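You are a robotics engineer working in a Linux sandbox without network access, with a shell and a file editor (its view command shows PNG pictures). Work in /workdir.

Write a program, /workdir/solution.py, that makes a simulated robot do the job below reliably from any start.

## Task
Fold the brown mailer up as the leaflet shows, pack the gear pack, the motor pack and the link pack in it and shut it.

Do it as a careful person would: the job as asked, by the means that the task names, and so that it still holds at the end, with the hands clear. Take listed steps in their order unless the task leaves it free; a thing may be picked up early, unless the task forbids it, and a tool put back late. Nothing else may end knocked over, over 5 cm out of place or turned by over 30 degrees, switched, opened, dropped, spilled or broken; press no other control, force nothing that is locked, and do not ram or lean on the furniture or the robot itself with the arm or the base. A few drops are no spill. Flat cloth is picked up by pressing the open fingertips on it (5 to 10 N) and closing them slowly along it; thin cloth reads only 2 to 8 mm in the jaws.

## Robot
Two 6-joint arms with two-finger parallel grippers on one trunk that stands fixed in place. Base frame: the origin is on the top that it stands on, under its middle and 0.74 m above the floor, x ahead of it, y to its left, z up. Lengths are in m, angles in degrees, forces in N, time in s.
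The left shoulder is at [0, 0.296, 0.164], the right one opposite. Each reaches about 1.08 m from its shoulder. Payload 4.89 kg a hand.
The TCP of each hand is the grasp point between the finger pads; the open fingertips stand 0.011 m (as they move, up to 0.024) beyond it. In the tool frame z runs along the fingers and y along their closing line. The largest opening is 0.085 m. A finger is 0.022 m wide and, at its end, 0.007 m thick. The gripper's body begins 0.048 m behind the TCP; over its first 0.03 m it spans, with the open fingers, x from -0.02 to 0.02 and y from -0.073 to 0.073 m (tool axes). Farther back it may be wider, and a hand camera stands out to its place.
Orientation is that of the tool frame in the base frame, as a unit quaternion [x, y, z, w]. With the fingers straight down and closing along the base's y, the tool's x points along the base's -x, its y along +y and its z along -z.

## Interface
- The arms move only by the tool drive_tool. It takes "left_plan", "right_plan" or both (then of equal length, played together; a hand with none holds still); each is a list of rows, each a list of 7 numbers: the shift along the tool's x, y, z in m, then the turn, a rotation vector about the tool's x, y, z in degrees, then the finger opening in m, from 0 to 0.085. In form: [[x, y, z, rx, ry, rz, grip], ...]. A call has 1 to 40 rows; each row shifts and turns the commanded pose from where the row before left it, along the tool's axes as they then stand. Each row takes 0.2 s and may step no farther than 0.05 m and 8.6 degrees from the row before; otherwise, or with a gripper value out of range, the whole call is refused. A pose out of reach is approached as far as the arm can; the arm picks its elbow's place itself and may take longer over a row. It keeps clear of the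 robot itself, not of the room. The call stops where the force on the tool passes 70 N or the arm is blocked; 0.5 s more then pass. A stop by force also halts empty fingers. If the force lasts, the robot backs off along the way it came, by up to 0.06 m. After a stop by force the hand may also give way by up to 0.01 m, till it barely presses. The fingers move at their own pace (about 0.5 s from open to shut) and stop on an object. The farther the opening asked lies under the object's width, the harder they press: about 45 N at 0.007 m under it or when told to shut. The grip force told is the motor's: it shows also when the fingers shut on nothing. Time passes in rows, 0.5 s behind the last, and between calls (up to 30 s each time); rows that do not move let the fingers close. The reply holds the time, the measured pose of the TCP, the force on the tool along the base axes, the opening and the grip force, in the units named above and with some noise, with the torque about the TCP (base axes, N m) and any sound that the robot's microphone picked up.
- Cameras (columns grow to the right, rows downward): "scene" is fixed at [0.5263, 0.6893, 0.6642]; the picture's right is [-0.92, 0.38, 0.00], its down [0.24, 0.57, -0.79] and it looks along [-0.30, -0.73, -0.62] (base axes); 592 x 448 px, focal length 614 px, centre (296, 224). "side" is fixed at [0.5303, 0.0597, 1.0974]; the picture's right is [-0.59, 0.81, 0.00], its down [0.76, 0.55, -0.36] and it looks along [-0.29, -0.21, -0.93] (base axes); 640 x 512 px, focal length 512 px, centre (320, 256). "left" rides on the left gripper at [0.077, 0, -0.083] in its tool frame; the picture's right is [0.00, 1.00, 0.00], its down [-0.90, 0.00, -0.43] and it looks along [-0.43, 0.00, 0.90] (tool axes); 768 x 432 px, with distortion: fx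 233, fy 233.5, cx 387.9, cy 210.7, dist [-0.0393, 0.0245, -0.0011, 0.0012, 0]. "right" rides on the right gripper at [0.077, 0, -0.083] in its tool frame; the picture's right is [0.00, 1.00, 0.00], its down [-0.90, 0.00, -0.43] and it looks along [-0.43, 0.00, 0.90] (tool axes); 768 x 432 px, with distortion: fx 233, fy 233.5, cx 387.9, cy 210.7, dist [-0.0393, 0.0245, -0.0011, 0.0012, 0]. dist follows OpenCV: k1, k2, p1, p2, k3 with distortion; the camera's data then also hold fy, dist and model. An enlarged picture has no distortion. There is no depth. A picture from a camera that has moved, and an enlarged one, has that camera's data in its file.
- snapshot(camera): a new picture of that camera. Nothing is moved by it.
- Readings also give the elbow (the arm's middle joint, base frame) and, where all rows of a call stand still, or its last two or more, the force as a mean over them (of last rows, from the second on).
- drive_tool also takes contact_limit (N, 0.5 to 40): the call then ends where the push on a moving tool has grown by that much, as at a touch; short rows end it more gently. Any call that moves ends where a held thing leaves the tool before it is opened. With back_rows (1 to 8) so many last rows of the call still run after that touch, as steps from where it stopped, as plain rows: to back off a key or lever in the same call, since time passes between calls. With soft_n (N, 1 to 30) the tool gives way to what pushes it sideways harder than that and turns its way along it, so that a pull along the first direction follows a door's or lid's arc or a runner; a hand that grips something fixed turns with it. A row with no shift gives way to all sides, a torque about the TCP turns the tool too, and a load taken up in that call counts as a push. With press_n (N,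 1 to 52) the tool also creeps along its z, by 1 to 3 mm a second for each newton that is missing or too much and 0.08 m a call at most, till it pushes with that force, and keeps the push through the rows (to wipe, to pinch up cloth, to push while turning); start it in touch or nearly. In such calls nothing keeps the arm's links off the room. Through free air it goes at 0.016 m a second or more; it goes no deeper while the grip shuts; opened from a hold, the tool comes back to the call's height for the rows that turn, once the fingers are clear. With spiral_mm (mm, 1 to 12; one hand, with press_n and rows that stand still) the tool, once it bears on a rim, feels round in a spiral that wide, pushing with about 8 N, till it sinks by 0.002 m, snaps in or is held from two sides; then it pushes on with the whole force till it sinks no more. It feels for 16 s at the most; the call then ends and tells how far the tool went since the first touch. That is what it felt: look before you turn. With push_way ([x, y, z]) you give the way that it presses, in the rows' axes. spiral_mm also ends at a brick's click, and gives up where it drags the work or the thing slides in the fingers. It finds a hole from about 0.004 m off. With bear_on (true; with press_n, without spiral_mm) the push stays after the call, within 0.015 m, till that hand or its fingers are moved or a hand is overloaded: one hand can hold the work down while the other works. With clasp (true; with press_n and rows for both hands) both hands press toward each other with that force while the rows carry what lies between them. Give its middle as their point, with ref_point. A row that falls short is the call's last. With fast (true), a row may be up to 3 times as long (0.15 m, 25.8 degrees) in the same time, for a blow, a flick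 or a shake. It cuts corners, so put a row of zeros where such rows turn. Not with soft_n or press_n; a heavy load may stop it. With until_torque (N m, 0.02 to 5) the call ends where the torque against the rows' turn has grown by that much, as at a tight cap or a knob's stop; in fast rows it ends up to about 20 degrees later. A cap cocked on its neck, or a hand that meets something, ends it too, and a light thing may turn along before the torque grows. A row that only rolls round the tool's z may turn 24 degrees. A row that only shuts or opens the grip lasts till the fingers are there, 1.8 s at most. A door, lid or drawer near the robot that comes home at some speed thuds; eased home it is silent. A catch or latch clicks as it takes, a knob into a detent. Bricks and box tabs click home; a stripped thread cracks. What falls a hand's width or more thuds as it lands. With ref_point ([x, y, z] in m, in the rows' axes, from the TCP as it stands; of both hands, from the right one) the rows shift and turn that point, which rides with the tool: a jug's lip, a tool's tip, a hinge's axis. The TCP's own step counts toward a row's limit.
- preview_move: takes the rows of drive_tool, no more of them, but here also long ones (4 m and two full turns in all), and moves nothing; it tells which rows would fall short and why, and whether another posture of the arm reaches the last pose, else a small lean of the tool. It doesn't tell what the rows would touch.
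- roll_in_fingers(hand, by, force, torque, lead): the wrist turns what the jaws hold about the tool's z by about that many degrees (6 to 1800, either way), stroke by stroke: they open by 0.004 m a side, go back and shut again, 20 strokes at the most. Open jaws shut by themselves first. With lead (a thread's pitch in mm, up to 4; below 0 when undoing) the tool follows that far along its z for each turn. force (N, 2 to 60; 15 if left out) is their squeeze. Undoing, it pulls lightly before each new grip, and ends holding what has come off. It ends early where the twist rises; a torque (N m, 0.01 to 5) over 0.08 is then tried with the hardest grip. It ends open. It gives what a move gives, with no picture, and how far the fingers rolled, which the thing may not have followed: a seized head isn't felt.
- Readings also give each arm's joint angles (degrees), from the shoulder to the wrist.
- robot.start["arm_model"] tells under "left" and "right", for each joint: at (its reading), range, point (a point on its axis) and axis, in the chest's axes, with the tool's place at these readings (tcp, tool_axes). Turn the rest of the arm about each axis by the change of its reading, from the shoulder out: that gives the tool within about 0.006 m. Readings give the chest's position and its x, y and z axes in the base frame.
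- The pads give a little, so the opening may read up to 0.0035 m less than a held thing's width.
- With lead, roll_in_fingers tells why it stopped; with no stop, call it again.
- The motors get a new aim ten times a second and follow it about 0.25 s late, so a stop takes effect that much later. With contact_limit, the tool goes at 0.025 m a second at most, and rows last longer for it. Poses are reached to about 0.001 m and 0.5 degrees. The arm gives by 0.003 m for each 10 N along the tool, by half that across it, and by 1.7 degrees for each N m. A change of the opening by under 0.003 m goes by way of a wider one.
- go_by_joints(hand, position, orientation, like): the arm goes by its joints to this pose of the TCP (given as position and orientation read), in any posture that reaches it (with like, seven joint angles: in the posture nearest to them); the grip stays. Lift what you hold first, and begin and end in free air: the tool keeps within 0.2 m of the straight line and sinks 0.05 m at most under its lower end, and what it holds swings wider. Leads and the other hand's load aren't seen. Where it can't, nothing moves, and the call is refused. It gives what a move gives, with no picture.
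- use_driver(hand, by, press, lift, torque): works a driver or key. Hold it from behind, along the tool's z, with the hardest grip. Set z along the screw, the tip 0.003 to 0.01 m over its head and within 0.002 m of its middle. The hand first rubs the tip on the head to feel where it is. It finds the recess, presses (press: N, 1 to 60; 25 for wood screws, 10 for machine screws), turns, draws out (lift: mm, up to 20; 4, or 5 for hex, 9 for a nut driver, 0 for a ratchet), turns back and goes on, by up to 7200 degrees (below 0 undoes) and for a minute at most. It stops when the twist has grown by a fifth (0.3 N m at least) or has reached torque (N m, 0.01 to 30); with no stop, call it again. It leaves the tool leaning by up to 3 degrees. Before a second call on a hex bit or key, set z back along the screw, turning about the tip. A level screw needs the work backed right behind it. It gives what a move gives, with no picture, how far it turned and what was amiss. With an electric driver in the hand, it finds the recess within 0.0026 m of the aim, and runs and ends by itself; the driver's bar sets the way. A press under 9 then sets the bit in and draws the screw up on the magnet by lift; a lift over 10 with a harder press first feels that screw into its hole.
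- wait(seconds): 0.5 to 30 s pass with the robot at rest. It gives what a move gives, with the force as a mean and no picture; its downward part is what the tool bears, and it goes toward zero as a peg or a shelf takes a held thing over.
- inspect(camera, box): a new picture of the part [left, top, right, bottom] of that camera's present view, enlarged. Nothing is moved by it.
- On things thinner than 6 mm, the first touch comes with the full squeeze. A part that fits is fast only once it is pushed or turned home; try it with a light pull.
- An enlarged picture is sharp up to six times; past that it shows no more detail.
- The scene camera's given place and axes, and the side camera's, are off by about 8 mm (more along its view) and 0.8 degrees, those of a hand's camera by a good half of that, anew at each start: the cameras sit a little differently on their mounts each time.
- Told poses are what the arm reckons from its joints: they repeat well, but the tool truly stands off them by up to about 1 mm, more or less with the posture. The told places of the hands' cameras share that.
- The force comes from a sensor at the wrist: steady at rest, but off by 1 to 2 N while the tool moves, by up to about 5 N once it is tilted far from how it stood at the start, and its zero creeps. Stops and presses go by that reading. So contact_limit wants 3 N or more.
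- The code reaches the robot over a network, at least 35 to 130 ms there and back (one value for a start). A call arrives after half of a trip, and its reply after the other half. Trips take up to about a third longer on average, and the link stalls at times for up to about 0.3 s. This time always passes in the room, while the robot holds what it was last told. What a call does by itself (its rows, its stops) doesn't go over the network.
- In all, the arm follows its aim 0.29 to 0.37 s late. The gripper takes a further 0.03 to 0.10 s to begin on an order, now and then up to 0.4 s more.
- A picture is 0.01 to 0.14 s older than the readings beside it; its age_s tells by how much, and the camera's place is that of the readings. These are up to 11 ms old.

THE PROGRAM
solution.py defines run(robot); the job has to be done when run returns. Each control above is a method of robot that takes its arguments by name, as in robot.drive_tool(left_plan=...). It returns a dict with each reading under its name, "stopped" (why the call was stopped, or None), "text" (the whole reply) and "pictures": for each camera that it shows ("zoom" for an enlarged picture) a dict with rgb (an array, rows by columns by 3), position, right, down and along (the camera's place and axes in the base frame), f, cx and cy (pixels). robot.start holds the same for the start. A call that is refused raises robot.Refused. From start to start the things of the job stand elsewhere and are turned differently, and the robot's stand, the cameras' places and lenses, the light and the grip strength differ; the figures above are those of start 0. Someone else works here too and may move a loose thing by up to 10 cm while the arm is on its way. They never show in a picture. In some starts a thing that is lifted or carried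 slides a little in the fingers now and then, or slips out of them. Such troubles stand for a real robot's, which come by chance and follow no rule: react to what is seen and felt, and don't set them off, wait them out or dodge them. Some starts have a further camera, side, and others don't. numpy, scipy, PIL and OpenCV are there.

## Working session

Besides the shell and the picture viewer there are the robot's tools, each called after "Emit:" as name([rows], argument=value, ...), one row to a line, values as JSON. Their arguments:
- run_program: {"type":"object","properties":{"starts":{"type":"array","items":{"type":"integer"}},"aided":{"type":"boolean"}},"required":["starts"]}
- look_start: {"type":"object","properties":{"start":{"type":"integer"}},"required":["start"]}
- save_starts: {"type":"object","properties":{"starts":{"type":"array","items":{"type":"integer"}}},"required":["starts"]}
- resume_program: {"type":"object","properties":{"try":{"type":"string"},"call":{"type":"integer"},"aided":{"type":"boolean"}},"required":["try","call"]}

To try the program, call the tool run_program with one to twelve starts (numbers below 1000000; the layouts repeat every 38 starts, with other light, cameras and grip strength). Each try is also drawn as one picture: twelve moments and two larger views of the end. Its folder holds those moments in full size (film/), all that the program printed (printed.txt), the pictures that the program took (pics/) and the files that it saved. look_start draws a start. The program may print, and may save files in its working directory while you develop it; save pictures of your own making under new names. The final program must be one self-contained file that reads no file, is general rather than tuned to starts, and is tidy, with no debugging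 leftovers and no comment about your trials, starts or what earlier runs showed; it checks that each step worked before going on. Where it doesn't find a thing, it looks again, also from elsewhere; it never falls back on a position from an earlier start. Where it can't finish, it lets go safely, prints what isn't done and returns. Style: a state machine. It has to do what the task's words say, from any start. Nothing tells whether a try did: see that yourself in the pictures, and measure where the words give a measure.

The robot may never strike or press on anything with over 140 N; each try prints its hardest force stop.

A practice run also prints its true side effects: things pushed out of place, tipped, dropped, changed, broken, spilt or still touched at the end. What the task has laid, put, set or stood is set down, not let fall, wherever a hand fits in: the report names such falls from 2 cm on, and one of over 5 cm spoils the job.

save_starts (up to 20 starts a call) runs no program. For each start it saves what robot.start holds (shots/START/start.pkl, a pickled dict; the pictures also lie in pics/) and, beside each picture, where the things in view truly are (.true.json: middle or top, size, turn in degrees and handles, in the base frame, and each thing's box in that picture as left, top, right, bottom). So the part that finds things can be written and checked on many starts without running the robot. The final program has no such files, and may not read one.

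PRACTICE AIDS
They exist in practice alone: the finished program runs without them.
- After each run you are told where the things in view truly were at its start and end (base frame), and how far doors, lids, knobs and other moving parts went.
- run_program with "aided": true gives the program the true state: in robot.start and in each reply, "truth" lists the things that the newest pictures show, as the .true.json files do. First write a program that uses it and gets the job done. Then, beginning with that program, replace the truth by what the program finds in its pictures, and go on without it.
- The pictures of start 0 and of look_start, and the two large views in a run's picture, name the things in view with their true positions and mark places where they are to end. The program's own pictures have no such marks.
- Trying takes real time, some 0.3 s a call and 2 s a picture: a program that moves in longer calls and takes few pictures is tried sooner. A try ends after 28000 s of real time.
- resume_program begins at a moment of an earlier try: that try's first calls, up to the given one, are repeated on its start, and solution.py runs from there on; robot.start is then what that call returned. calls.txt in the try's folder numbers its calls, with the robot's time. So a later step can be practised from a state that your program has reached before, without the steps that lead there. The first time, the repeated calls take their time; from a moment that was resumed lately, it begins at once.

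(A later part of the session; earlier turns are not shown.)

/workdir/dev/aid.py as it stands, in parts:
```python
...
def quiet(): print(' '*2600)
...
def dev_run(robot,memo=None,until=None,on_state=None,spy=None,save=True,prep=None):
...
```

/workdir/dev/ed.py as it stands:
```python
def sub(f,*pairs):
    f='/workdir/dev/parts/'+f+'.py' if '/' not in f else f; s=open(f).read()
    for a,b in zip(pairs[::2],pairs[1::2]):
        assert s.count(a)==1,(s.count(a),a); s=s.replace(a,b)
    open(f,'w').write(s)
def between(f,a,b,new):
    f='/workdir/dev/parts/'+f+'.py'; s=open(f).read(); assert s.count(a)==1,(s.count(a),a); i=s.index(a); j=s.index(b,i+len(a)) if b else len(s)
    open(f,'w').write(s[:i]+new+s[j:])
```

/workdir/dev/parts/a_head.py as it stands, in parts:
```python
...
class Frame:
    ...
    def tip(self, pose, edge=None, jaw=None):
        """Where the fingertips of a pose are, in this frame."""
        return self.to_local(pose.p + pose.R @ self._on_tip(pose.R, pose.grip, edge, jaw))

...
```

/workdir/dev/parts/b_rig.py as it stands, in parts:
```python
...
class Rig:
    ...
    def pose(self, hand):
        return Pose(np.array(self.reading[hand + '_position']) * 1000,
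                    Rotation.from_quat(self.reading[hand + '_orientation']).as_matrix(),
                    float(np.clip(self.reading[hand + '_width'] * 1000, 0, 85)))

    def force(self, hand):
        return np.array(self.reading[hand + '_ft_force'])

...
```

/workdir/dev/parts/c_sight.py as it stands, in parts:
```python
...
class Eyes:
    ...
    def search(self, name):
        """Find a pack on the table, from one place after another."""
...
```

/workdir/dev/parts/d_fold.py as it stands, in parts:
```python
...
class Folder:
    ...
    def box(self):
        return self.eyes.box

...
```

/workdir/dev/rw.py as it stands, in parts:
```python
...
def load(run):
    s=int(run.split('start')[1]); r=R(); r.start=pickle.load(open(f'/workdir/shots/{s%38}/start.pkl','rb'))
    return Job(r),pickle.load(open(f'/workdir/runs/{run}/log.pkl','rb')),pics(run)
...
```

```bash
cd /workdir && cat dev/g; W=200 dev/g 030_start71 150 175; grep SEE runs/030_start71/printed.txt | cut -c1-150 | head -9; python3 -c "
import pickle; L=pickle.load(open('runs/030_start71/log.pkl','rb')); print(L['states'][2]['eyes']['edge'])"; echo; W=190 dev/g 030_start46 192 258
```

```text
#!/bin/bash
# dev/g run from to : lines of calls from..to
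sed 's/ *$//' /workdir/runs/$1/printed.txt | awk -v a=$2 -v b=$3 '$1~/^[0-9]+$/{n=$1} n>=a&&n<=b' | sed 's/  */ /g' | cut -c1-${W:-170} | grep -v '^ *$'
151 309s hold_ears L(-106.9,5.7,99.1) F(-1,-0,-0) w85 |
152 310s hold_ears L(-106.8,5.5,79.1) F(-0,0,-1) w85 |
153 319s hold_ears L(-106.4,-0.1,69.1) F(0,-2,10) w60 | brown(311,8,2,-90,0) LFE=89 LOW=42 FW=92 LBE=87 BW=91
154 321s hold_ears L(-106.3,-9.5,69.8) F(-1,-1,3) w77 stopped in row 5 (left hand): the held thing left the tool; the commanded pose is now the | brown(320,8,2,-90,1) FW=86 BW=84
155 322s hold_ears L(-106.3,-12.3,64.2) F(-0,-5,11) w62 | brown(322,8,2,-90,0) FW=92 BW=90
156 325s roll_side R(239.0,13.2,65.2) F(1,-1,0) w0 | brown(325,8,2,-91,0) LBE=88 ROW=45 BW=92
157 327s roll_side R(227.6,12.2,57.2) F(2,-1,1) w52 |
158 330s roll_side R(86.7,8.5,64.0) F(3,-0,3) w53 | brown(325,9,2,-91,0) RFE=90 ROW=90 RWT=57 RIW=41 RBE=90
159 333s roll_side R(99.7,6.0,16.2) F(-1,-1,1) w29 | brown(325,12,2,-90,0) LFE=93 LBE=91 ROW=89 RWT=66 RIW=100 BW=91
160 335s roll_side R(105.6,5.6,15.0) F(-3,1,-1) w10 | brown(326,10,2,-90,0) LFE=90 FW=91 LBE=88 ROW=90 RIW=114
161 336s roll_side R(105.2,5.5,15.3) F(-1,-1,-1) w14 | RWT=65 RIW=113
162 338s roll_side R(104.0,6.7,38.1) F(-1,1,-1) w14 | brown(325,9,2,-90,0) RWT=60 RIW=116
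163 339s let_go L(-106.4,-14.4,69.0) F(-2,-0,8) w62 stopped in row 3 (left hand): the held thing left the tool; the commanded pose is now the | brown(325,8,2,-90,0) LFE=88 LBE=86 RIW=114
164 341s let_go L(-106.4,-14.9,148.9) F(-1,-0,-1) w62 | BW=85
165 347s seat_side R(105.2,6.8,37.4) F(1,0,-0) w9 | brown(323,10,2,-89,1) RWT=60 RIW=119
166 348s seat_side R(104.9,7.0,33.4) F(2,-0,10) w9 | brown(323,9,2,-89,0)
167 350s seat_side R(105.0,7.1,24.8) F(3,-1,20) w9 | RWT=67 RIW=113
168 352s seat_side R(105.6,6.1,21.2) F(5,-0,50) w10 heard: click, click | brown(323,10,2,-89,0) RWT=91 RIW=89
169 353s leave_side R(105.2,6.2,22.0) F(-1,-0,17) w26 |
170 355s let_go R(-103.2,-174.2,144.3) F(1,-0,-1) w26 heard: thud, thud | brown(529,-60,-523,-49,108)
171 356s _settle R(-395.0,21.5,150.9) F(-0,-1,-1) w26 | brown(684,84,-633,30,158)
172 359s look_from L(-299.1,283.5,216.0) F(0,1,-1) w85 R(-473.5,-21.7,220.9) F(0,0,-0) w85 |
173 360s _settle L(-296.8,283.1,220.3) F(-0,1,-1) w85 |
 SEE (311,8,270.5) q=0.01 err(-361.3,120.7,-119.5) BW=74/85 FW=86/91 TF=-5/-1 RBE=82/90 RFE=84/90 ROW=47/90 RWT=5/92 RIW=19/89 LOW=46/42 LLW=-3/0
Trouble with rolling the right inner wall over: the mailer does not look as it should
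   SEE (189,-3,122.7) q=0.96 err(-0.9,-0.1,-0.3)
   SEE (188,-2,122.9) q=0.96 err(-0.3,0.3,-0.1) FW=91/92 RFE=-40/-42 LFE=-42/-42
   SEE (309,8,270.2) q=0.97 err(-0.1,0.6,0.2)
   SEE (310,8,270.5) q=0.87 err(0.3,0.0,-0.5) BW=79/81 L=-44/-45 RBE=-45/-42 LBE=-44/-42
   SEE (310,8,270.4) q=0.89 err(0.4,0.0,0.4) RBE=84/85 RFE=85/87
   SEE (311,8,270.5) q=0.96 err(0.2,0.6,-0.5) LBE=84/86 LFE=85/88 LLW=-3/0
   SEE (311,8,270.5) q=0.90 err(1.1,-0.3,-0.5) LOW=47/46 LWT=6/7 LIW=20/21 LLW=-3/0
   SEE (311,8,270.5) q=0.83 err(0.1,-0.2,-0.5) TF=-5/-1 RBE=82/85 ROW=47/46 RWT=5/8 RIW=19/21 LLW=-3/0
   SEE (311,8,270.5) q=0.01 err(-361.3,120.7,-119.5) BW=74/85 FW=86/91 TF=-5/-1 RBE=82/90 RFE=84/90 ROW=47/90 RWT=5/92 RIW=19/89 LOW=46/42 LLW=-3/0
364.0

192 368s let_go L(-105.8,1.0,150.5) F(0,1,-0) w62 | FW=91 BW=85
193 369s seat_side R(105.6,21.8,38.5) F(0,-0,1) w9 | brown(327,1,2,-90,0) RIW=121 RWT=58
194 371s seat_side R(105.3,21.4,30.9) F(1,-1,6) w10 | brown(327,0,2,-90,0) RIW=120 LBE=86
195 372s seat_side R(105.4,21.5,24.5) F(3,-2,22) w10 | RIW=111 RWT=68
196 374s seat_side R(105.8,19.3,21.5) F(-0,-2,4) w10 stopped in row 4 (right hand): the held thing left the tool; the commanded pose is now the heard: click, click | brown(328,0,2,-90,0) RIW
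197 375s seat_side R(105.5,19.5,21.9) F(2,-0,32) w10 | brown(327,0,2,-89,0)
198 376s leave_side R(105.6,20.5,24.0) F(0,-0,3) w26 | brown(326,0,2,-89,0) RWT=87
199 377s _settle R(105.6,20.2,34.0) F(0,-1,1) w26 |
200 379s let_go R(106.1,19.8,150.7) F(-0,-1,1) w26 |
201 382s look_from L(-179.5,-26.5,218.6) F(0,1,-0) w85 R(178.9,-33.1,220.6) F(-0,1,-0) w85 |
 SEE (326,-2,270.5) q=0.75 err(1.9,0.1,-0.5) RBE=82/90 RFE=85/90 ROW=90/90 RWT=90/87 RIW=90/92 LOW=34/42 LWT=21/7
== LEFT_INNER 203
204 383s hold_down R(107.4,-0.9,106.2) F(0,-0,-1) w60 |
205 385s hold_down R(107.0,-0.7,78.7) F(0,-0,-0) w60 |
206 386s hold_down R(105.9,0.4,76.0) F(0,-4,31) w63 | RIW=91 RWT=89
207 388s roll_side L(-237.9,23.8,64.8) F(1,0,0) w0 |
208 390s roll_side L(-226.4,24.1,57.3) F(2,-0,0) w52 |
209 393s roll_side L(-85.3,22.4,61.3) F(-2,-0,1) w52 | LFE=90 LOW=90 LWT=60 LIW=38 LBE=90
210 395s roll_side L(-92.2,22.0,41.3) F(2,1,0) w41 stopped in row 5 (right hand): the force on the tool passed its limit at 70 N (the reading | brown(327,-2,2,-89,0) RIW=90 RWT=90 LOW=88 LWT
Trouble with rolling the left inner wall over: stopped in row 5 (right hand): the force on the tool passed its limit at 70 N (the readings are from after the stop); the commanded pose is now
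211 396s release L(-91.9,22.5,45.0) F(1,1,1) w55 | brown(327,-1,2,-89,0) LOW=87 LWT=84 LIW=44
212 398s let_go L(-91.5,22.8,200.2) F(0,0,-1) w55 | LIW=26
213 399s release R(105.5,-0.5,79.2) F(-0,0,-0) w74 |
214 400s let_go R(105.9,-0.2,204.8) F(-1,0,-0) w74 | LWT=45 LBE=86
215 403s look_from L(-178.4,-27.5,220.0) F(-1,1,-0) w85 R(178.3,-33.9,219.4) F(-1,1,-0) w85 | LFE=88 LOW=49
 SEE (326,-3,270.6) q=0.81 err(2.3,-0.8,-0.4) RBE=82/90 RFE=86/90 LOW=47/49 LWT=36/45 LIW=35/26
== LEFT_INNER 217
218 404s hold_down R(107.7,-1.7,105.2) F(-0,0,-0) w60 |
219 406s hold_down R(107.4,-1.4,77.8) F(0,0,0) w60 |
220 407s hold_down R(106.2,0.1,75.7) F(2,-3,31) w63 |
221 409s roll_side L(-237.2,22.9,67.4) F(0,-0,0) w0 |
222 411s roll_side L(-226.4,23.0,58.3) F(1,-0,1) w52 |
223 414s roll_side L(-85.2,21.8,62.8) F(-0,-0,1) w52 | LFE=90 LOW=90 LWT=63 LIW=34 LBE=90
224 416s roll_side L(-96.3,19.8,28.3) F(-1,0,-2) w27 stopped in row 7 (right hand): the force on the tool passed its limit at 70 N (the reading | brown(328,-3,4,-90,1) RIW=89 LWT=92 LIW=69
Trouble with rolling the left inner wall over: stopped in row 7 (right hand): the force on the tool passed its limit at 70 N (the readings are from after the stop); the commanded pose is now
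225 417s release L(-94.1,21.9,31.6) F(1,0,1) w41 | brown(328,-2,2,-89,0) LOW=89 LWT=88 LIW=60
226 419s let_go L(-88.6,21.2,197.4) F(1,0,-0) w40 | brown(328,4,8,-89,3) LWT=49 LIW=32
227 420s release R(108.4,-2.6,78.4) F(-0,0,-0) w74 | brown(330,1,2,-89,0) L=-47
228 422s let_go R(108.6,-2.9,205.9) F(-1,0,-1) w74 | LBE=86
229 424s look_from L(-176.4,-31.4,218.9) F(1,1,-0) w85 R(180.1,-37.2,220.1) F(-0,0,-0) w85 | LFE=88 LOW=50
 SEE (329,-1,271.0) q=0.82 err(1.9,-0.8,0.0) RBE=82/90 RFE=86/90 LOW=47/50 LWT=41/49 LIW=40/32 LLW=4/0
== LEFT_INNER 231
232 426s hold_down R(106.9,-0.8,106.9) F(-0,1,0) w60 |
233 427s hold_down R(107.0,-0.9,79.0) F(-0,1,0) w60 |
234 429s hold_down R(106.1,0.3,75.8) F(2,-5,32) w63 | RWT=91
235 430s roll_side L(-238.2,20.7,66.1) F(1,-1,1) w0 |
236 432s roll_side L(-227.2,21.5,57.9) F(1,-0,1) w52 |
237 435s roll_side L(-85.2,21.1,62.3) F(-1,-1,0) w53 | LFE=90 LOW=90 LWT=59 LIW=38 LBE=90
238 437s roll_side L(-95.8,22.3,28.5) F(-0,1,-1) w29 stopped in row 7 (right hand): the force on the tool passed its limit at 70 N (the reading | brown(330,-1,2,-89,0) LOW=89 LWT=89 LIW=68
Trouble with rolling the left inner wall over: stopped in row 7 (right hand): the force on the tool passed its limit at 70 N (the readings are from after the stop); the commanded pose is now
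239 438s release L(-95.7,22.2,31.0) F(1,1,1) w43 | LWT=89 LIW=60
240 440s let_go L(-100.4,21.2,198.4) F(-0,1,0) w43 | brown(331,-5,2,-89,0) RWT=90 LIW=34
241 442s release R(100.7,0.6,80.4) F(-0,0,-0) w74 |
242 443s let_go R(100.7,0.4,203.2) F(-1,-0,-0) w74 | LWT=50 LBE=86
243 446s look_from L(-185.0,-28.5,220.3) F(1,1,-1) w85 R(174.3,-34.6,218.6) F(-0,1,-0) w85 | LFE=88 LOW=51
 SEE (330,-7,271.0) q=0.81 err(2.5,-0.7,-0.0) TF=2/-1 RBE=82/90 RFE=86/90 LOW=48/51 LWT=42/50 LIW=44/34
== LEFT_INNER 245
246 448s hold_down R(107.6,-1.7,104.6) F(-1,0,-1) w60 |
247 449s hold_down R(107.4,-1.4,76.8) F(-0,-0,1) w60 |
248 451s hold_down R(106.4,-0.2,75.5) F(2,-1,33) w63 | RWT=91
249 453s roll_side L(-237.9,21.3,66.5) F(1,0,1) w0 |
250 455s roll_side L(-226.2,21.8,58.3) F(1,-1,0) w52 |
251 458s roll_side L(-85.1,21.5,62.7) F(-0,0,0) w52 | LFE=90 LOW=90 LWT=58 LIW=39 LBE=90
252 460s roll_side L(-95.8,21.2,18.2) F(-1,2,-2) w28 stopped in row 7 (left hand): the held thing left the tool; the commanded pose is now the | brown(331,-6,2,-89,0) LWT=92 LIW=69
253 461s roll_side L(-95.4,21.3,18.4) F(-4,0,3) w29 |
254 463s roll_side L(-105.3,21.8,18.9) F(-6,-2,5) w9 | LWT=69 LIW=111
255 464s roll_side L(-102.8,21.7,16.7) F(-2,-0,-0) w14 | LIW=110
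256 467s roll_side L(-102.3,21.5,39.2) F(-2,-1,0) w16 | RIW=89 LWT=74 LIW=97
257 468s let_go R(104.9,-1.3,96.6) F(-1,0,-1) w63 stopped in row 2 (right hand): the held thing left the tool; the commanded pose is now the | brown(331,-7,2,-89,0) LOW=89
258 469s let_go R(104.9,-0.5,150.1) F(0,-0,-0) w60 |
```

```bash
cd /workdir && for r in runs/030_* runs/028_*; do echo -n "${r#runs/} "; sed 's/ *$//' $r/printed.txt | grep -B2 -A9 -m1 '== LEFT_INNER' | awk '/SEE/{printf "%s ",$4} /roll_side/{n++; if(n>=3&&n<=5){s=""; for(i=1;i<=NF;i++) if($i~/^(LWT|LIW|F\(|L\()/) s=s" "$i; printf "%s |",s}}'; echo; done; grep -h -E '^(210|224|238) ' runs/030_start46/printed.txt | sed 's/ *$//' | cut -c150-; W=220 dev/g 030_start40 15 24;  W=220 dev/g 030_start46 14 34; W=220 dev/g 030_start50 224 232
```

```text
030_start101 err(1.0,0.2,0.1)  L(-85.9,22.2,63.8) F(-1,0,2) LIW=39 LWT=58 | L(-94.8,22.2,19.5) F(0,0,-1) LIW=69 LWT=92 | L(-95.7,22.1,16.8) F(1,0,1) LIW=70 |
030_start40 err(0.5,-1.3,0.3)  L(-86.9,20.3,63.8) F(-1,-0,2) LWT=60 LIW=37 | L(-95.9,20.2,19.1) F(2,0,-1) LWT=92 LIW=68 | L(-96.5,20.2,15.7) F(0,0,0) LWT=92 LIW=70 |
030_start42 err(0.8,-0.2,0.4)  L(-86.3,20.7,62.4) F(-0,-1,1) LWT=60 LIW=38 | L(-96.8,20.8,18.4) F(2,0,0) LWT=93 LIW=67 | L(-96.5,21.1,17.0) F(0,-0,2) LIW=68 |
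030_start44 err(1.4,-0.2,0.1)  L(-86.2,21.9,63.9) F(-2,0,3) LIW=38 LWT=60 | L(-95.2,22.1,17.7) F(0,0,3) LIW=68 LWT=93 | L(-104.8,21.9,18.2) F(0,0,7) LIW=109 LWT=71 |
030_start45 err(0.7,-0.4,-0.0)  L(-86.5,20.8,62.9) F(-0,-1,2) LWT=60 LIW=38 | L(-95.3,21.4,16.6) F(0,-0,0) LWT=93 LIW=69 | L(-95.3,21.5,16.7) F(1,-0,0) |
030_start46 err(1.9,0.1,-0.5)  L(-85.3,22.4,61.3) F(-2,-0,1) LWT=60 LIW=38 | L(-92.2,22.0,41.3) F(2,1,0) LWT=88 LIW=49 |
030_start48 err(0.9,-0.9,-0.5)  L(-85.6,20.6,62.9) F(-1,2,2) LIW=38 LWT=61 | L(-95.2,21.0,15.6) F(0,0,1) LIW=69 LWT=94 | L(-104.6,21.0,16.6) F(-3,1,6) LIW=109 LWT=71 |
030_start49 err(1.4,-0.1,-0.1)  L(-85.6,22.1,62.5) F(-0,-0,1) LIW=39 LWT=59 | L(-95.1,21.7,17.4) F(0,-1,-1) LIW=69 LWT=93 | L(-94.8,22.2,16.9) F(-1,-2,-1) |
030_start50 err(0.1,-0.5,0.1)  L(-87.1,21.0,64.0) F(1,-0,0) LWT=58 LIW=39 | L(-96.4,20.2,16.7) F(2,0,1) LWT=92 LIW=69 | L(-105.4,20.5,17.0) F(1,-1,2) LWT=71 LIW=109 |
030_start71 
030_start85 err(0.9,0.6,0.2)  L(-87.0,20.4,62.8) F(-3,0,-0) LIW=38 LWT=60 | L(-95.6,20.3,18.9) F(0,-1,-1) LIW=70 LWT=92 | L(-95.2,21.0,17.1) F(-1,-1,3) |
030_start93 err(0.3,0.5,0.4)  L(-86.3,20.4,61.5) F(1,1,1) LWT=61 LIW=38 | L(-95.4,20.7,18.1) F(1,0,1) LWT=98 LIW=60 | L(-95.7,20.6,17.3) F(3,-1,4) LIW=62 |
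028_start38 err(1.5,-0.5,0.7)  L(-86.1,20.6,63.2) F(-1,-1,4) LIW=39 LWT=58 | L(-97.1,20.6,22.8) F(2,-0,0) LIW=69 LWT=91 | L(-95.6,20.7,17.2) F(-0,0,3) |
028_start39 err(-0.0,-0.5,0.4)  L(-87.1,21.2,62.8) F(-1,0,2) LWT=60 LIW=38 | L(-96.4,21.5,16.4) F(1,-0,2) LWT=93 LIW=70 | L(-105.5,21.3,17.2) F(0,0,2) LWT=71 LIW=109 |
028_start41 err(0.8,-1.3,-0.2)  L(-86.0,21.5,64.0) F(-0,-1,4) LWT=56 LIW=40 | L(-95.5,21.7,17.0) F(1,0,1) LWT=92 LIW=69 | L(-104.7,21.6,17.8) F(-1,1,3) LWT=71 LIW=109 |
028_start43 err(0.5,-0.3,-0.1)  L(-87.1,21.0,60.8) F(-2,1,4) LWT=62 LIW=39 | L(-96.1,19.9,15.2) F(1,1,4) LWT=94 LIW=69 | L(-104.7,20.0,15.8) F(-0,1,7) LWT=71 LIW=109 |
028_start47 
028_start55 err(1.9,-0.5,-0.9)  L(-84.5,23.1,63.7) F(-4,1,-0) LIW=38 LWT=57 | L(-94.3,23.3,18.4) F(-5,-0,6) LIW=61 LWT=99 | L(-104.1,23.3,18.3) F(-10,-0,8) LIW=110 LWT=70 |
028_start63 err(0.7,0.2,-0.0)  L(-227.4,22.9,58.2) F(2,1,-0) | L(-86.8,22.8,63.4) F(-0,1,2) LWT=58 LIW=38 | L(-95.7,22.7,17.3) F(-1,1,6) LWT=97 LIW=65 |
028_start68 err(-0.3,-0.9,-0.5)  L(-87.4,22.1,63.6) F(-2,0,2) LIW=37 LWT=61 | L(-96.6,21.4,16.2) F(1,-0,1) LIW=70 LWT=93 | L(-105.2,21.9,17.3) F(2,-1,3) LIW=110 LWT=71 |
028_start72 err(1.8,-1.1,-0.2)  L(-85.1,20.5,60.4) F(-1,1,1) LWT=60 LIW=40 | L(-95.7,20.9,15.9) F(-6,0,6) LWT=93 LIW=69 | L(-104.7,20.8,15.1) F(-6,1,4) LWT=69 LIW=111 |
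028_start74 err(1.1,-0.7,-0.1)  L(-86.8,21.1,64.1) F(-0,2,2) LWT=58 LIW=40 | L(-95.5,20.4,17.0) F(1,2,1) LWT=92 LIW=70 | L(-104.5,21.2,17.8) F(1,0,4) LWT=70 LIW=110 |
n(327,-2,2,-89,0) RIW=90 RWT=90 LOW=88 LWT=88 LIW=49 LBE=89
own(328,-3,4,-90,1) RIW=89 LWT=92 LIW=69
own(330,-1,2,-89,0) LOW=89 LWT=89 LIW=68
15 22s pick L(337.8,149.2,1.4) F(0,-0,-0) w44 | motor(303,248,9,-108,0)
16 24s pick L(337.8,150.0,95.0) F(0,0,-0) w37 | motor(304,247,8,-113,0)
17 25s put L(337.8,149.6,101.1) F(-0,-0,-0) w37 stopped in row 3 (left hand): the held thing left the tool; the commanded pose is now the | motor(304,247,9,-113,0)
Trouble with raising the front wall: stopped in row 3 (left hand): the held thing left the tool; the commanded pose is now the measured one
18 26s release L(337.8,149.7,103.0) F(0,-0,0) w51 |
19 27s let_go L(337.5,149.7,199.2) F(0,-0,-1) w51 |
20 28s release R(-157.0,-396.3,320.3) F(1,1,0) w85 |
21 29s let_go R(-156.9,-396.4,330.3) F(0,0,-1) w85 |
22 32s look_from L(218.6,102.9,220.3) F(0,0,0) w85 R(-43.7,-42.8,220.6) F(0,0,0) w85 |
 SEE (268,-121,61.5) q=0.96 err(-0.3,0.9,0.5) FW=-1/0 RFE=-0/-0 LFE=0/-0
== FRONT_WALL 24
14 19s pick L(363.5,-88.9,5.3) F(-1,-0,0) w64 |
15 20s pick L(363.5,-89.0,1.3) F(-0,-0,0) w44 |
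16 23s pick L(363.2,-88.7,94.8) F(-0,0,0) w37 stopped in row 6 (left hand): the held thing left the tool; the commanded pose is now the | motor(338,363,9,-61,0)
Trouble with raising the front wall: stopped in row 6 (left hand): the held thing left the tool; the commanded pose is now the measured one
17 24s release L(363.2,-88.7,96.7) F(-0,0,-0) w51 |
18 25s let_go L(363.6,-87.9,199.5) F(-0,1,0) w51 |
19 26s release R(-471.6,-176.3,319.2) F(0,0,0) w85 |
20 27s let_go R(-471.3,-176.1,329.2) F(0,0,-0) w85 |
21 30s look_from L(179.9,-9.8,220.8) F(-0,0,0) w85 R(-168.3,38.7,220.6) F(-0,-0,0) w85 |
 SEE (300,-9,98.2) q=0.96 err(-1.0,-0.3,0.2) FW=-0/0 RFE=-0/-0 LFE=0/-0
== FRONT_WALL 23
24 33s look_from L(330.9,-76.4,260.1) F(-1,-0,0) w85 R(-322.9,15.4,260.3) F(0,-1,0) w85 |
27 35s approach R(-471.2,-176.0,319.6) F(-0,0,-0) w85 |
28 37s approach L(364.1,-89.6,108.0) F(0,-1,0) w85 |
30 38s pick L(361.8,-89.3,35.1) F(-0,-0,0) w64 | motor(294,397,9,-60,0)
31 40s pick L(361.7,-89.1,6.7) F(-0,0,1) w64 | motor(260,422,9,-60,0)
32 41s pick L(361.7,-89.1,1.6) F(-1,0,0) w37 |
33 44s pick L(361.8,-89.0,101.3) F(-0,-0,-0) w64 |
Trouble with raising the front wall: the fingers did not close on the motor pack
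34 45s release L(361.8,-89.1,105.5) F(-1,-0,-0) w78 |
224 430s pick R(427.8,68.3,96.4) F(0,-0,-1) w55 | gear (400,-426,103,-89,0)
225 434s stow R(52.0,4.5,103.8) F(0,1,-1) w55 | gear (329,-50,110,1,14)
226 436s set_down R(52.6,4.4,33.4) F(0,1,-0) w48 stopped in row 5 (right hand): the held thing left the tool; the commanded pose is now the | gear (329,-60,11,1,0)
Trouble with packing the gear pack: stopped in row 5 (right hand): the held thing left the tool; the commanded pose is now the measured one
227 437s release L(-444.7,223.9,321.6) F(1,-0,-0) w85 |
228 438s let_go L(-444.4,223.6,331.6) F(1,-0,-1) w85 |
229 439s release R(51.9,4.4,36.4) F(0,1,-1) w62 |
230 441s let_go R(51.9,3.9,203.9) F(0,1,-2) w62 |
== GEAR 230
231 444s look_from L(-179.2,-28.2,220.7) F(1,-0,-0) w85 R(180.7,-33.6,221.0) F(-0,-0,0) w85 |
 SEE (324,0,270.9) q=0.74 err(0.6,-0.3,-0.1) RBE=80/90 RFE=85/90 LBE=82/90 LFE=85/90
== LINK 233
```

```bash
cd /workdir && cat > dev/mk <<'EOF'
#!/usr/bin/env python3
# dev/mk RUN STATE [nth] < body : builds a resume experiment with MEMO defined
import sys,pickle,os
L=[m for m in pickle.load(open(f'/workdir/runs/{sys.argv[1]}/log.pkl','rb'))['states'] if m['state']==sys.argv[2]][int(sys.argv[3]) if len(sys.argv)>3 else 0]
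open('/workdir/dev/e6.py','w').write('inf=np.inf\nMEMO='+repr(L)+'\n'+sys.stdin.read())
os.system('/workdir/dev/build dev/e6.py'); print('call',L['call'])
EOF
chmod +x dev/mk; dev/mk 030_start46 LEFT_INNER <<'EOF'
def run(robot):
    def prep(job,spy):
        rig=job.rig; send=rig._send
        def send2(steps,options):
            import sys
            if sys._getframe(3).f_code.co_name=='roll_side' and steps['left'][-1].grip in (28,3):
                for st in steps['left']:
                    r=send({'left':[st]},options); print('    R',rig.force('right')@job.eyes.box.R,job.eyes.box.tip(rig.pose('right')),rig.reading['text'][-300:] if r else '')
                    if r and 'force' in r: raise Halt
                if steps['left'][-1].grip==3: raise Halt
                return None
            return send(steps,options)
        rig._send=send2
    try: dev_run(robot,MEMO,'GEAR',prep=prep)
    finally: quiet()
EOF
```

```text
1801 solution.py
call 203
```

Emit:
resume_program(try="030_start46", call=203, aided=true)

```text
start 46: the program ran to its end; ended at 409 s after 21 calls; force stops 0; side effects: order right roll is still touched; order left side is still touched; order left inner is still touched; picture: runs/031_start46/film.png
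truly, at the start (base frame, m): brown mailer middle [0.3, -0.008, 0.002], turned 98.0 degrees; gear pack middle [0.182, -0.288, 0.008], turned -31.0 degrees; brown mailer inside top [0.296, -0.008, 0.003], turned 98.0 degrees; motor pack middle [0.338, 0.365, 0.009], turned -65.0 degrees; link pack middle [0.193, 0.296, 0.008], turned 171.0 degrees; brown mailer right front ear middle [0.381, 0.141, 0.002], turned to -0.0 degrees (shut 90.0, open 0.0); brown mailer left front ear middle [0.42, -0.127, 0.002], turned to -0.0 degrees (shut 90.0, open 0.0); brown mailer front wall middle [0.402, 0.007, 0.002], turned to 0.0 degrees (shut 90.0, open 0.0); brown mailer right inner wall middle [0.268, 0.214, 0.002], turned to 0.0 degrees (shut 90.0, open 0.0); brown mailer right wall top middle [0.274, 0.175, 0.002], turned to 0.0 degrees (shut 90.0, open 0.0); brown mailer left outer wall middle [0.321, -0.151, 0.002], turned to 0.0 degrees (shut 90.0, open 0.0); brown mailer right outer wall middle [0.279, 0.136, 0.002], turned to -0.0 degrees (shut 90.0, open 0.0); brown mailer left wall top middle [0.327, -0.191, 0.002], turned to 0.0 degrees (shut 90.0, open 0.0); brown mailer left inner wall middle [0.333, -0.229, 0.002], turned to 0.0 degrees (shut 90.0, open 0.0)
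truly, at the end (base frame, m): brown mailer middle [0.327, -0.001, 0.002], turned -89.0 degrees; gear pack middle [0.182, -0.288, 0.008], turned -31.0 degrees; brown mailer inside top [0.331, -0.001, 0.003], turned -89.0 degrees; motor pack middle [0.26, 0.422, 0.009], turned -60.0 degrees; link pack middle [0.193, 0.296, 0.008], turned 171.0 degrees; brown mailer left back ear middle [0.365, 0.104, 0.039], turned to 89.9 degrees (shut 90.0, open 0.0); brown mailer right wall top middle [0.328, -0.106, 0.074], turned to 90.9 degrees (shut 90.0, open 0.0); brown mailer left inner wall middle [0.325, 0.1, 0.041], turned to 110.3 degrees (shut 90.0, open 0.0); brown mailer left outer wall middle [0.325, 0.107, 0.038], turned to 90.3 degrees (shut 90.0, open 0.0); brown mailer left wall top middle [0.325, 0.103, 0.076], turned to 69.7 degrees (shut 90.0, open 0.0); brown mailer right inner wall middle [0.328, -0.103, 0.038], turned to 89.5 degrees (shut 90.0, open 0.0); brown mailer right outer wall middle [0.328, -0.11, 0.038], turned to 90.4 degrees (shut 90.0, open 0.0); brown mailer left front ear middle [0.29, 0.103, 0.036], turned to 89.9 degrees (shut 90.0, open 0.0); brown mailer right back ear middle [0.367, -0.106, 0.039], turned to 90.1 degrees (shut 90.0, open 0.0); brown mailer right front ear middle [0.292, -0.107, 0.036], turned to 90.0 degrees (shut 90.0, open 0.0); brown mailer back wall middle [0.396, -0.001, 0.038], turned to 85.2 degrees (shut 90.0, open 0.0)
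truly, parts that move: brown mailer right front ear turns from 90 (shut) to 0 (open) degrees: -0 at the start, -76.1 to 151 on the way, 90 at the end; brown mailer left front ear turns from 90 (shut) to 0 (open) degrees: -0 at the start, -76.1 to 151 on the way, 89.9 at the end; brown mailer front wall turns from 90 (shut) to 0 (open) degrees: 0 at the start, 0 to 160.8 on the way, 91 at the end; brown mailer right inner wall turns from 90 (shut) to 0 (open) degrees: 0 at the start, -0.3 to 121.3 on the way, 89.5 at the end; brown mailer right wall top turns from 90 (shut) to 0 (open) degrees: 0 at the start, 0 to 90.9 on the way, 90.9 at the end; brown mailer left outer wall turns from 90 (shut) to 0 (open) degrees: 0 at the start, -0.1 to 90.4 on the way, 90.3 at the end; brown mailer right outer wall turns from 90 (shut) to 0 (open) degrees: -0 at the start, -0.1 to 90.4 on the way, 90.4 at the end; brown mailer left wall top turns from 90 (shut) to 0 (open) degrees: 0 at the start, 0 to 94.3 on the way, 69.7 at the end
```

```bash
cd /workdir; W=170 dev/g 031_start46 0 30; ls runs/030_start46 runs/030_start46/film | head -30; sed -n '208,212p' runs/030_start46/calls.txt | cut -c1-700
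```

```text
== LEFT_INNER 205
3 384s send2 R(107.7,-0.7,105.4) F(-0,0,-0) w60 | brown(326,0,2,-89,0) gear (182,-288,8,-31,0) motor(260,422,9,-60,0) link (193,296,8,171,0) LIW=21 RWT=87 LWT=7 LFE=88 RO
4 385s send2 R(107.4,-0.2,77.5) F(-0,-0,-0) w60 |
5 386s send2 R(106.2,0.5,75.9) F(0,-4,31) w63 | RWT=89 ROW=90 RIW=91 RBE=90
6 388s send2 L(-238.3,25.2,66.8) F(0,-0,0) w0 |
7 390s send2 L(-226.1,24.3,58.3) F(2,-1,0) w52 |
8 393s send2 L(-85.3,23.8,63.6) F(-0,-0,2) w52 | LIW=39 LWT=57 LFE=90 LOW=90 LBE=90
9 394s send2 L(-84.4,23.5,57.6) F(1,-0,2) w52 | LIW=40 LWT=65
 R [-0.2 -3.7 31. ] [104.2 1.2 75.9]
10 396s send2 L(-85.6,23.8,51.2) F(-1,1,3) w49 | LIW=41 RWT=90 LWT=75
 R [-0.2 -3.5 30.9] [104.2 1.3 75.9]
11 397s send2 L(-87.9,23.6,43.1) F(-3,0,5) w44 | LIW=40 LWT=90
 R [-0.2 -3.3 31. ] [104.2 1.2 75.9]
12 398s send2 L(-89.6,23.9,35.9) F(-1,1,-0) w40 stopped in row 1 (left hand): the held thing left the tool; the commanded pose is now the | LIW=49 LWT=92
 R [ 0.6 -3.7 30.9] [104.3 1.3 75.8] -0.418, 0.5891]
left joints allow a turn about the tool's z of: [200.0, -140.0]
chest position: [-0.0002, -0.0, 0.1641]
chest axes: [[1.0, 0.0, 0.0003], [0.0, 1.0, -0.0001], [-0.0003, 0.0001, 1.0]]
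stopped in row 1 (left hand): the held thing left the tool; the commanded pose is now the measured one
13 399s send2 L(-89.6,22.9,30.6) F(-1,1,2) w40 | LIW=52 LWT=93 RIW=90
 R [ 0.1 -3.4 30.6] [104.2 1.3 75.8]
14 401s send2 L(-91.9,22.7,25.5) F(-3,1,2) w35 | LIW=58
 R [ 0.2 -3.4 31. ] [104.3 1.3 75.8]
15 402s send2 L(-95.5,22.0,18.1) F(-0,1,-1) w28 stopped in row 1 (left hand): the held thing left the tool; the commanded pose is now the | brown(327,-1,2,-89,0) LIW=67 R
 R [ 3.1 -3.4 31. ] [105.3 1.6 75.8] -0.418, 0.5891]
left joints allow a turn about the tool's z of: [200.0, -140.0]
chest position: [-0.0002, -0.0, 0.1641]
chest axes: [[1.0, 0.0, 0.0003], [0.0, 1.0, -0.0001], [-0.0003, 0.0001, 1.0]]
stopped in row 1 (left hand): the held thing left the tool; the commanded pose is now the measured one
16 403s send2 L(-96.9,22.1,18.3) F(1,-0,3) w26 | LIW=70 LWT=93 LOW=90
 R [ 2.9 -3.4 30.9] [105.3 1.6 75.8]
17 404s send2 L(-98.9,22.1,18.5) F(3,-0,5) w22 | LIW=84 LWT=84
 R [ 2.7 -3.3 30.9] [105.3 1.6 75.8]
18 406s send2 L(-101.2,22.2,18.7) F(3,-0,5) w17 | LIW=98 LWT=74
 R [ 2.8 -3.3 31. ] [105.3 1.6 75.8]
19 407s send2 L(-104.6,22.4,18.5) F(-5,-1,7) w9 | LIW=110 LWT=70 LOW=90
 R [ 3.2 -2.9 31. ] [105.4 1.6 75.8]
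20 408s send2 L(-104.6,22.6,18.5) F(-5,-0,6) w9 |
 R [ 3.1 -3.2 30.9] [105.4 1.6 75.8]
21 409s send2 L(-104.6,22.6,18.5) F(-5,-1,7) w9 |
 R [ 3.3 -3.1 31. ] [105.3 1.6 75.8]
END brown(327,-1,2,-89,0) gear (182,-288,8,-31,0) motor(260,422,9,-60,0) link (193,296,8,171,0) LIW=110 RWT=91 LWT=70 LFE=90 ROW=90 RFE=90 RIW=90 LOW=90 LBE=90 RBE=90 FW=
runs/030_start46:
calls.txt
film
film.png
log.pkl
pics
printed.txt
solution.py

runs/030_start46/film:
00_0s.png
01_25s.png
02_61s.png
03_85s.png
04_114s.png
05_171s.png
06_224s.png
07_318s.png
08_396s.png
09_489s.png
10_674s.png
11_727s.png
208 390.0 s drive_tool
209 393.1 s drive_tool
210 394.7 s drive_tool
211 396.3 s drive_tool
212 397.8 s drive_tool
```

```bash
cd /workdir && python3 - <<'EOF'
import re,glob
for r in sorted(glob.glob('runs/0[23][80]_*')):
    if r.startswith('runs/020'): continue
    st=None; o={}
    for l in open(r+'/printed.txt'):
        if l.startswith('=='): st=l.split()[1]
        m=re.search(r'brown\((-?\d+),(-?\d+),(-?\d+),(-?\d+)',l)
        if m and st not in('SURVEY','FRONT_WALL'): o.setdefault(st,[]).append(int(m[1]))
    print(r[5:],' '.join(f'{k[0]}{k.split("_")[-1][:2]}:{min(v)}-{max(v)}' for k,v in o.items()))
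EOF
grep -B14 -A1 -m1 Trouble /tmp/scan/7.txt | cut -c1-260; sed 's/ *$//' runs/030_start45/printed.txt | grep -E ' (shut|fold_tuck|back_stop) ' | cut -c1-230; grep -B1 Lw3 /tmp/scan/0.txt | cut -c1-200
```

```text
028_start38 BWA:245-327 LEA:328-328 RIN:327-332 LIN:331-332 RWI:328-334 LWI:326-330 SSH:327-334
028_start39 BWA:325-326 RIN:327-329 LIN:328-329 LLI:328-328 RWI:327-332 LWI:324-325 SSH:324-331
028_start41 BWA:326-327 LOU:328-328 RIN:328-330 LIN:330-330 LLI:329-329 RWI:326-331 LWI:322-326 SSH:323-331
028_start43 BWA:325-357 REA:327-327 ROU:327-327 RIN:314-327 LIN:315-317 LLI:316-316 RWI:311-317 LWI:309-312 SSH:311-318
028_start47 BWA:301-327 REA:327-327 RIN:301-329
028_start55 BWA:267-327 ROU:328-328 RIN:329-331 LIN:330-331 GGE:330-330 LLI:330-330 RWI:330-335 LWI:330-332 SSH:329-337
028_start63 BWA:325-343 ROU:328-328 RIN:318-327 LIN:319-319 GGE:319-319
028_start68 BWA:267-327 RIN:328-329 LIN:328-329 GGE:328-328 LLI:328-328 RWI:327-331 LWI:326-329 SSH:324-333
028_start72 BWA:259-327 REA:327-327 LEA:327-327 LOU:327-328 ROU:328-328 RIN:328-330 LIN:328-329 LLI:328-328 RWI:323-329 LWI:321-322 SSH:323-330
028_start74 BWA:245-326 LEA:327-327 RIN:327-330 LIN:327-328 LLI:327-327 RWI:323-329 LWI:320-325 SSH:323-329
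030_start101 BWA:326-344 REA:327-327 LEA:327-327 ROU:327-327 RIN:327-329 LIN:328-329 GGE:328-328 LLI:329-329 LLI:330-332 RWI:328-331 LWI:327-328 SSH:329-335
030_start40 BWA:268-327 LOU:328-328 RIN:328-329 LIN:329-329 GGE:329-329 LLI:329-329 LLI:330-331 RWI:330-330 LWI:327-330 SSH:327-333
030_start42 BWA:326-327 RIN:327-328 LIN:328-328 GGE:328-328 LLI:328-328 LLI:328-330 RWI:325-329 LWI:323-326 SSH:323-330
030_start44 BWA:325-326 REA:326-326 LEA:325-326 LOU:326-326 ROU:326-326 RIN:326-327 LIN:326-327 GGE:326-326 LLI:327-328 RWI:324-327 LWI:321-325 SSH:321-329
030_start45 BWA:306-326 REA:326-326 LEA:327-327 LOU:327-327 ROU:327-327 RIN:327-327 LIN:327-327 GGE:327-327 LLI:327-327 LLI:328-332 RWI:327-328 LWI:325-329 SSH:325-331
030_start46 BWA:300-326 LEA:326-326 LOU:327-327 ROU:327-327 RIN:326-328 LIN:327-332 GGE:330-330 LLI:330-330 LLI:330-332 RWI:327-331 LWI:323-325 SSH:324-332
030_start48 BWA:306-327 RIN:327-328 LIN:327-328 LLI:327-327 LLI:328-330 RWI:324-328 LWI:322-323 SSH:321-330
030_start49 BWA:325-326 REA:326-326 LEA:326-326 ROU:326-326 RIN:327-329 LIN:329-330 GGE:329-329 LLI:330-332 RWI:328-332 LWI:323-329 SSH:325-333
030_start50 BWA:270-325 LEA:325-325 RIN:324-326 LIN:324-325 LLI:324-324 LLI:321-323 RWI:319-322 LWI:315-320 SSH:317-325
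030_start71 BWA:308-310 REA:310-310 LEA:310-310 LOU:310-311 ROU:310-311 RIN:311-684
030_start85 BWA:302-328 LOU:327-328 ROU:327-328 RIN:326-330 LIN:330-330 LLI:331-334 RWI:329-333 LWI:327-331 SSH:330-335
030_start93 BWA:267-326 ROU:327-327 RIN:323-325 LIN:323-325 LLI:323-323 LLI:321-324 RWI:318-321 LWI:318-320 SSH:316-322
280 487s pinch R(14.7,68.1,239.6) F(0,-0,0) w2   | brown(371,0,2,-91,0) BW=88 TF=-0
        pk 0.2 0.7 right pada|tuck flap 11.4, right padb|tuck flap 11.3  
281 492s fold_tuck R(14.6,122.4,181.2) F(0,1,4) w2   | brown(369,0,2,-91,0) gear (349,-55,11,179,0) motor(346,2,12,-6,0) link (340,54,11,179,0) BW=86 L=-37 TF=115
        pk 2.1 7.7 left padb|back wall 2.6, right pada|tuck flap 22.7, right padb|tuck flap 26.0  
282 493s fold_tuck R(14.7,18.8,213.7) F(-2,0,2) w2   | brown(368,0,2,-90,0) gear (350,-55,11,180,0) motor(346,3,12,-6,0) BW=91 L=4 TF=67
        pk 2.3 7.3 right pada|tuck flap 25.8, right padb|tuck flap 24.7, left padb|back wall 1.9  
283 494s fold_tuck R(14.6,-27.9,228.5) F(0,-0,0) w30   | L=-7 TF=64
        pk 0 5.3 right pada|tuck flap 12.5, right padb|tuck flap 12.6  
284 499s shut R(0.5,79.6,184.8) F(0,-0,3) w74   | L=-7 TF=84
        pk 0 24.3 right pada|tuck flap 2.4  
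285 504s shut R(-0.3,-37.5,96.7) F(0,-4,3) w40   | brown(369,0,2,-90,0) gear (350,-55,11,179,0) motor(347,3,12,-6,0) link (341,54,11,179,0) FW=89 BW=85 L=79 TF=95 LLW=88 RLW=88
        pk 2.1 5.6 right pada|tuck flap 5.7, right padb|lid 5.7, left padb|back wall 2.1  
286 510s shut R(-0.3,-48.3,83.0) F(-0,1,26) w45   | brown(368,0,1,-90,0) gear (350,-55,11,180,0) motor(347,3,11,-5,0) link (340,54,11,179,0) FW=85 BW=91 L=84 TF=93
        pk 2.1 26.2 left padb|back wall 1.8, right padb|lid 13.3, right pada|tuck flap 3.1  
Trouble with tucking the lid in: the lid does not go down
287 512s leave_back L(-249.3,135.0,53.2) F(0,-0,-0) w0   | brown(368,0,2,-90,0) motor(347,3,12,-5,0)
296 575s back_stop L(-169.3,113.5,63.3) F(3,0,2) w0   |
297 577s back_stop L(0.9,98.4,52.8) F(3,-1,2) w0   |
298 578s back_stop L(0.5,78.2,53.5) F(3,0,2) w0   |
303 590s fold_tuck R(14.3,120.1,182.8) F(-0,4,8) w3   | brown(329,-2,2,-89,1) gear (333,-55,12,-180,1) motor(333,2,12,-179,1) link (330,56,12,-179,1) L=-36 TF=115
304 591s fold_tuck R(14.9,17.8,213.5) F(1,3,4) w3   | brown(328,-2,2,-89,0) gear (332,-55,11,-180,0) motor(332,2,12,-179,0) link (329,55,11,-179,0) L=12 TF=64
305 593s fold_tuck R(14.4,-28.7,228.9) F(1,4,2) w30   | L=6 TF=62
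306 598s shut R(-0.9,78.6,185.2) F(-2,0,1) w75   | TF=70
307 604s shut R(-0.2,-39.4,98.3) F(1,2,2) w40 stopped in row 25 (right hand): the held thing left the tool; the commanded pose is now th  | brown(331,-2,2,-89,0) gear (336,-56,11,-179,0) motor(335,2,12,-179,0) link (333,56,11,-179
308 604s shut R(-1.0,-39.1,97.8) F(2,1,4) w40   | gear (336,-56,11,-180,0) motor(336,2,12,-179,0)
309 611s shut R(0.1,-48.6,76.3) F(-1,1,2) w44   | brown(327,-1,2,-89,0) gear (333,-56,11,-179,0) motor(332,3,12,-178,0) link (329,56,11,-179,0) BW=89 L=91 TF=88
26 39s hold_down L(19.5,65.6,34.1) F(-0,0,-0) w85   | 
        pk 27.5 0    WARN {'Lw3-Rfing': 18}
--
38 62s crease_wall R(-74.4,-26.1,15.9) F(0,-2,10) w0   | brown(244,-136,1,128,0) FW=165 LFE=-88 RFE=-90
        pk 36.4 18.5 left pada|base 9.2, right pada|front wall 4.7, right padb|front wall 4.4, left padb|back wall 9.2   WARN {'Lw3-Rw2': 8}
39 64s crease_wall R(-74.2,-95.6,46.7) F(-0,0,0) w0   | brown(244,-136,2,128,0) FW=94 LFE=-48 RFE=-48
        pk 36.4 9.7 left pada|base 9.2, right pada|front wall 2.9, right padb|front wall 2.6, left padb|back wall 9.2   WARN {'Lw3-Rw2': 11}
```

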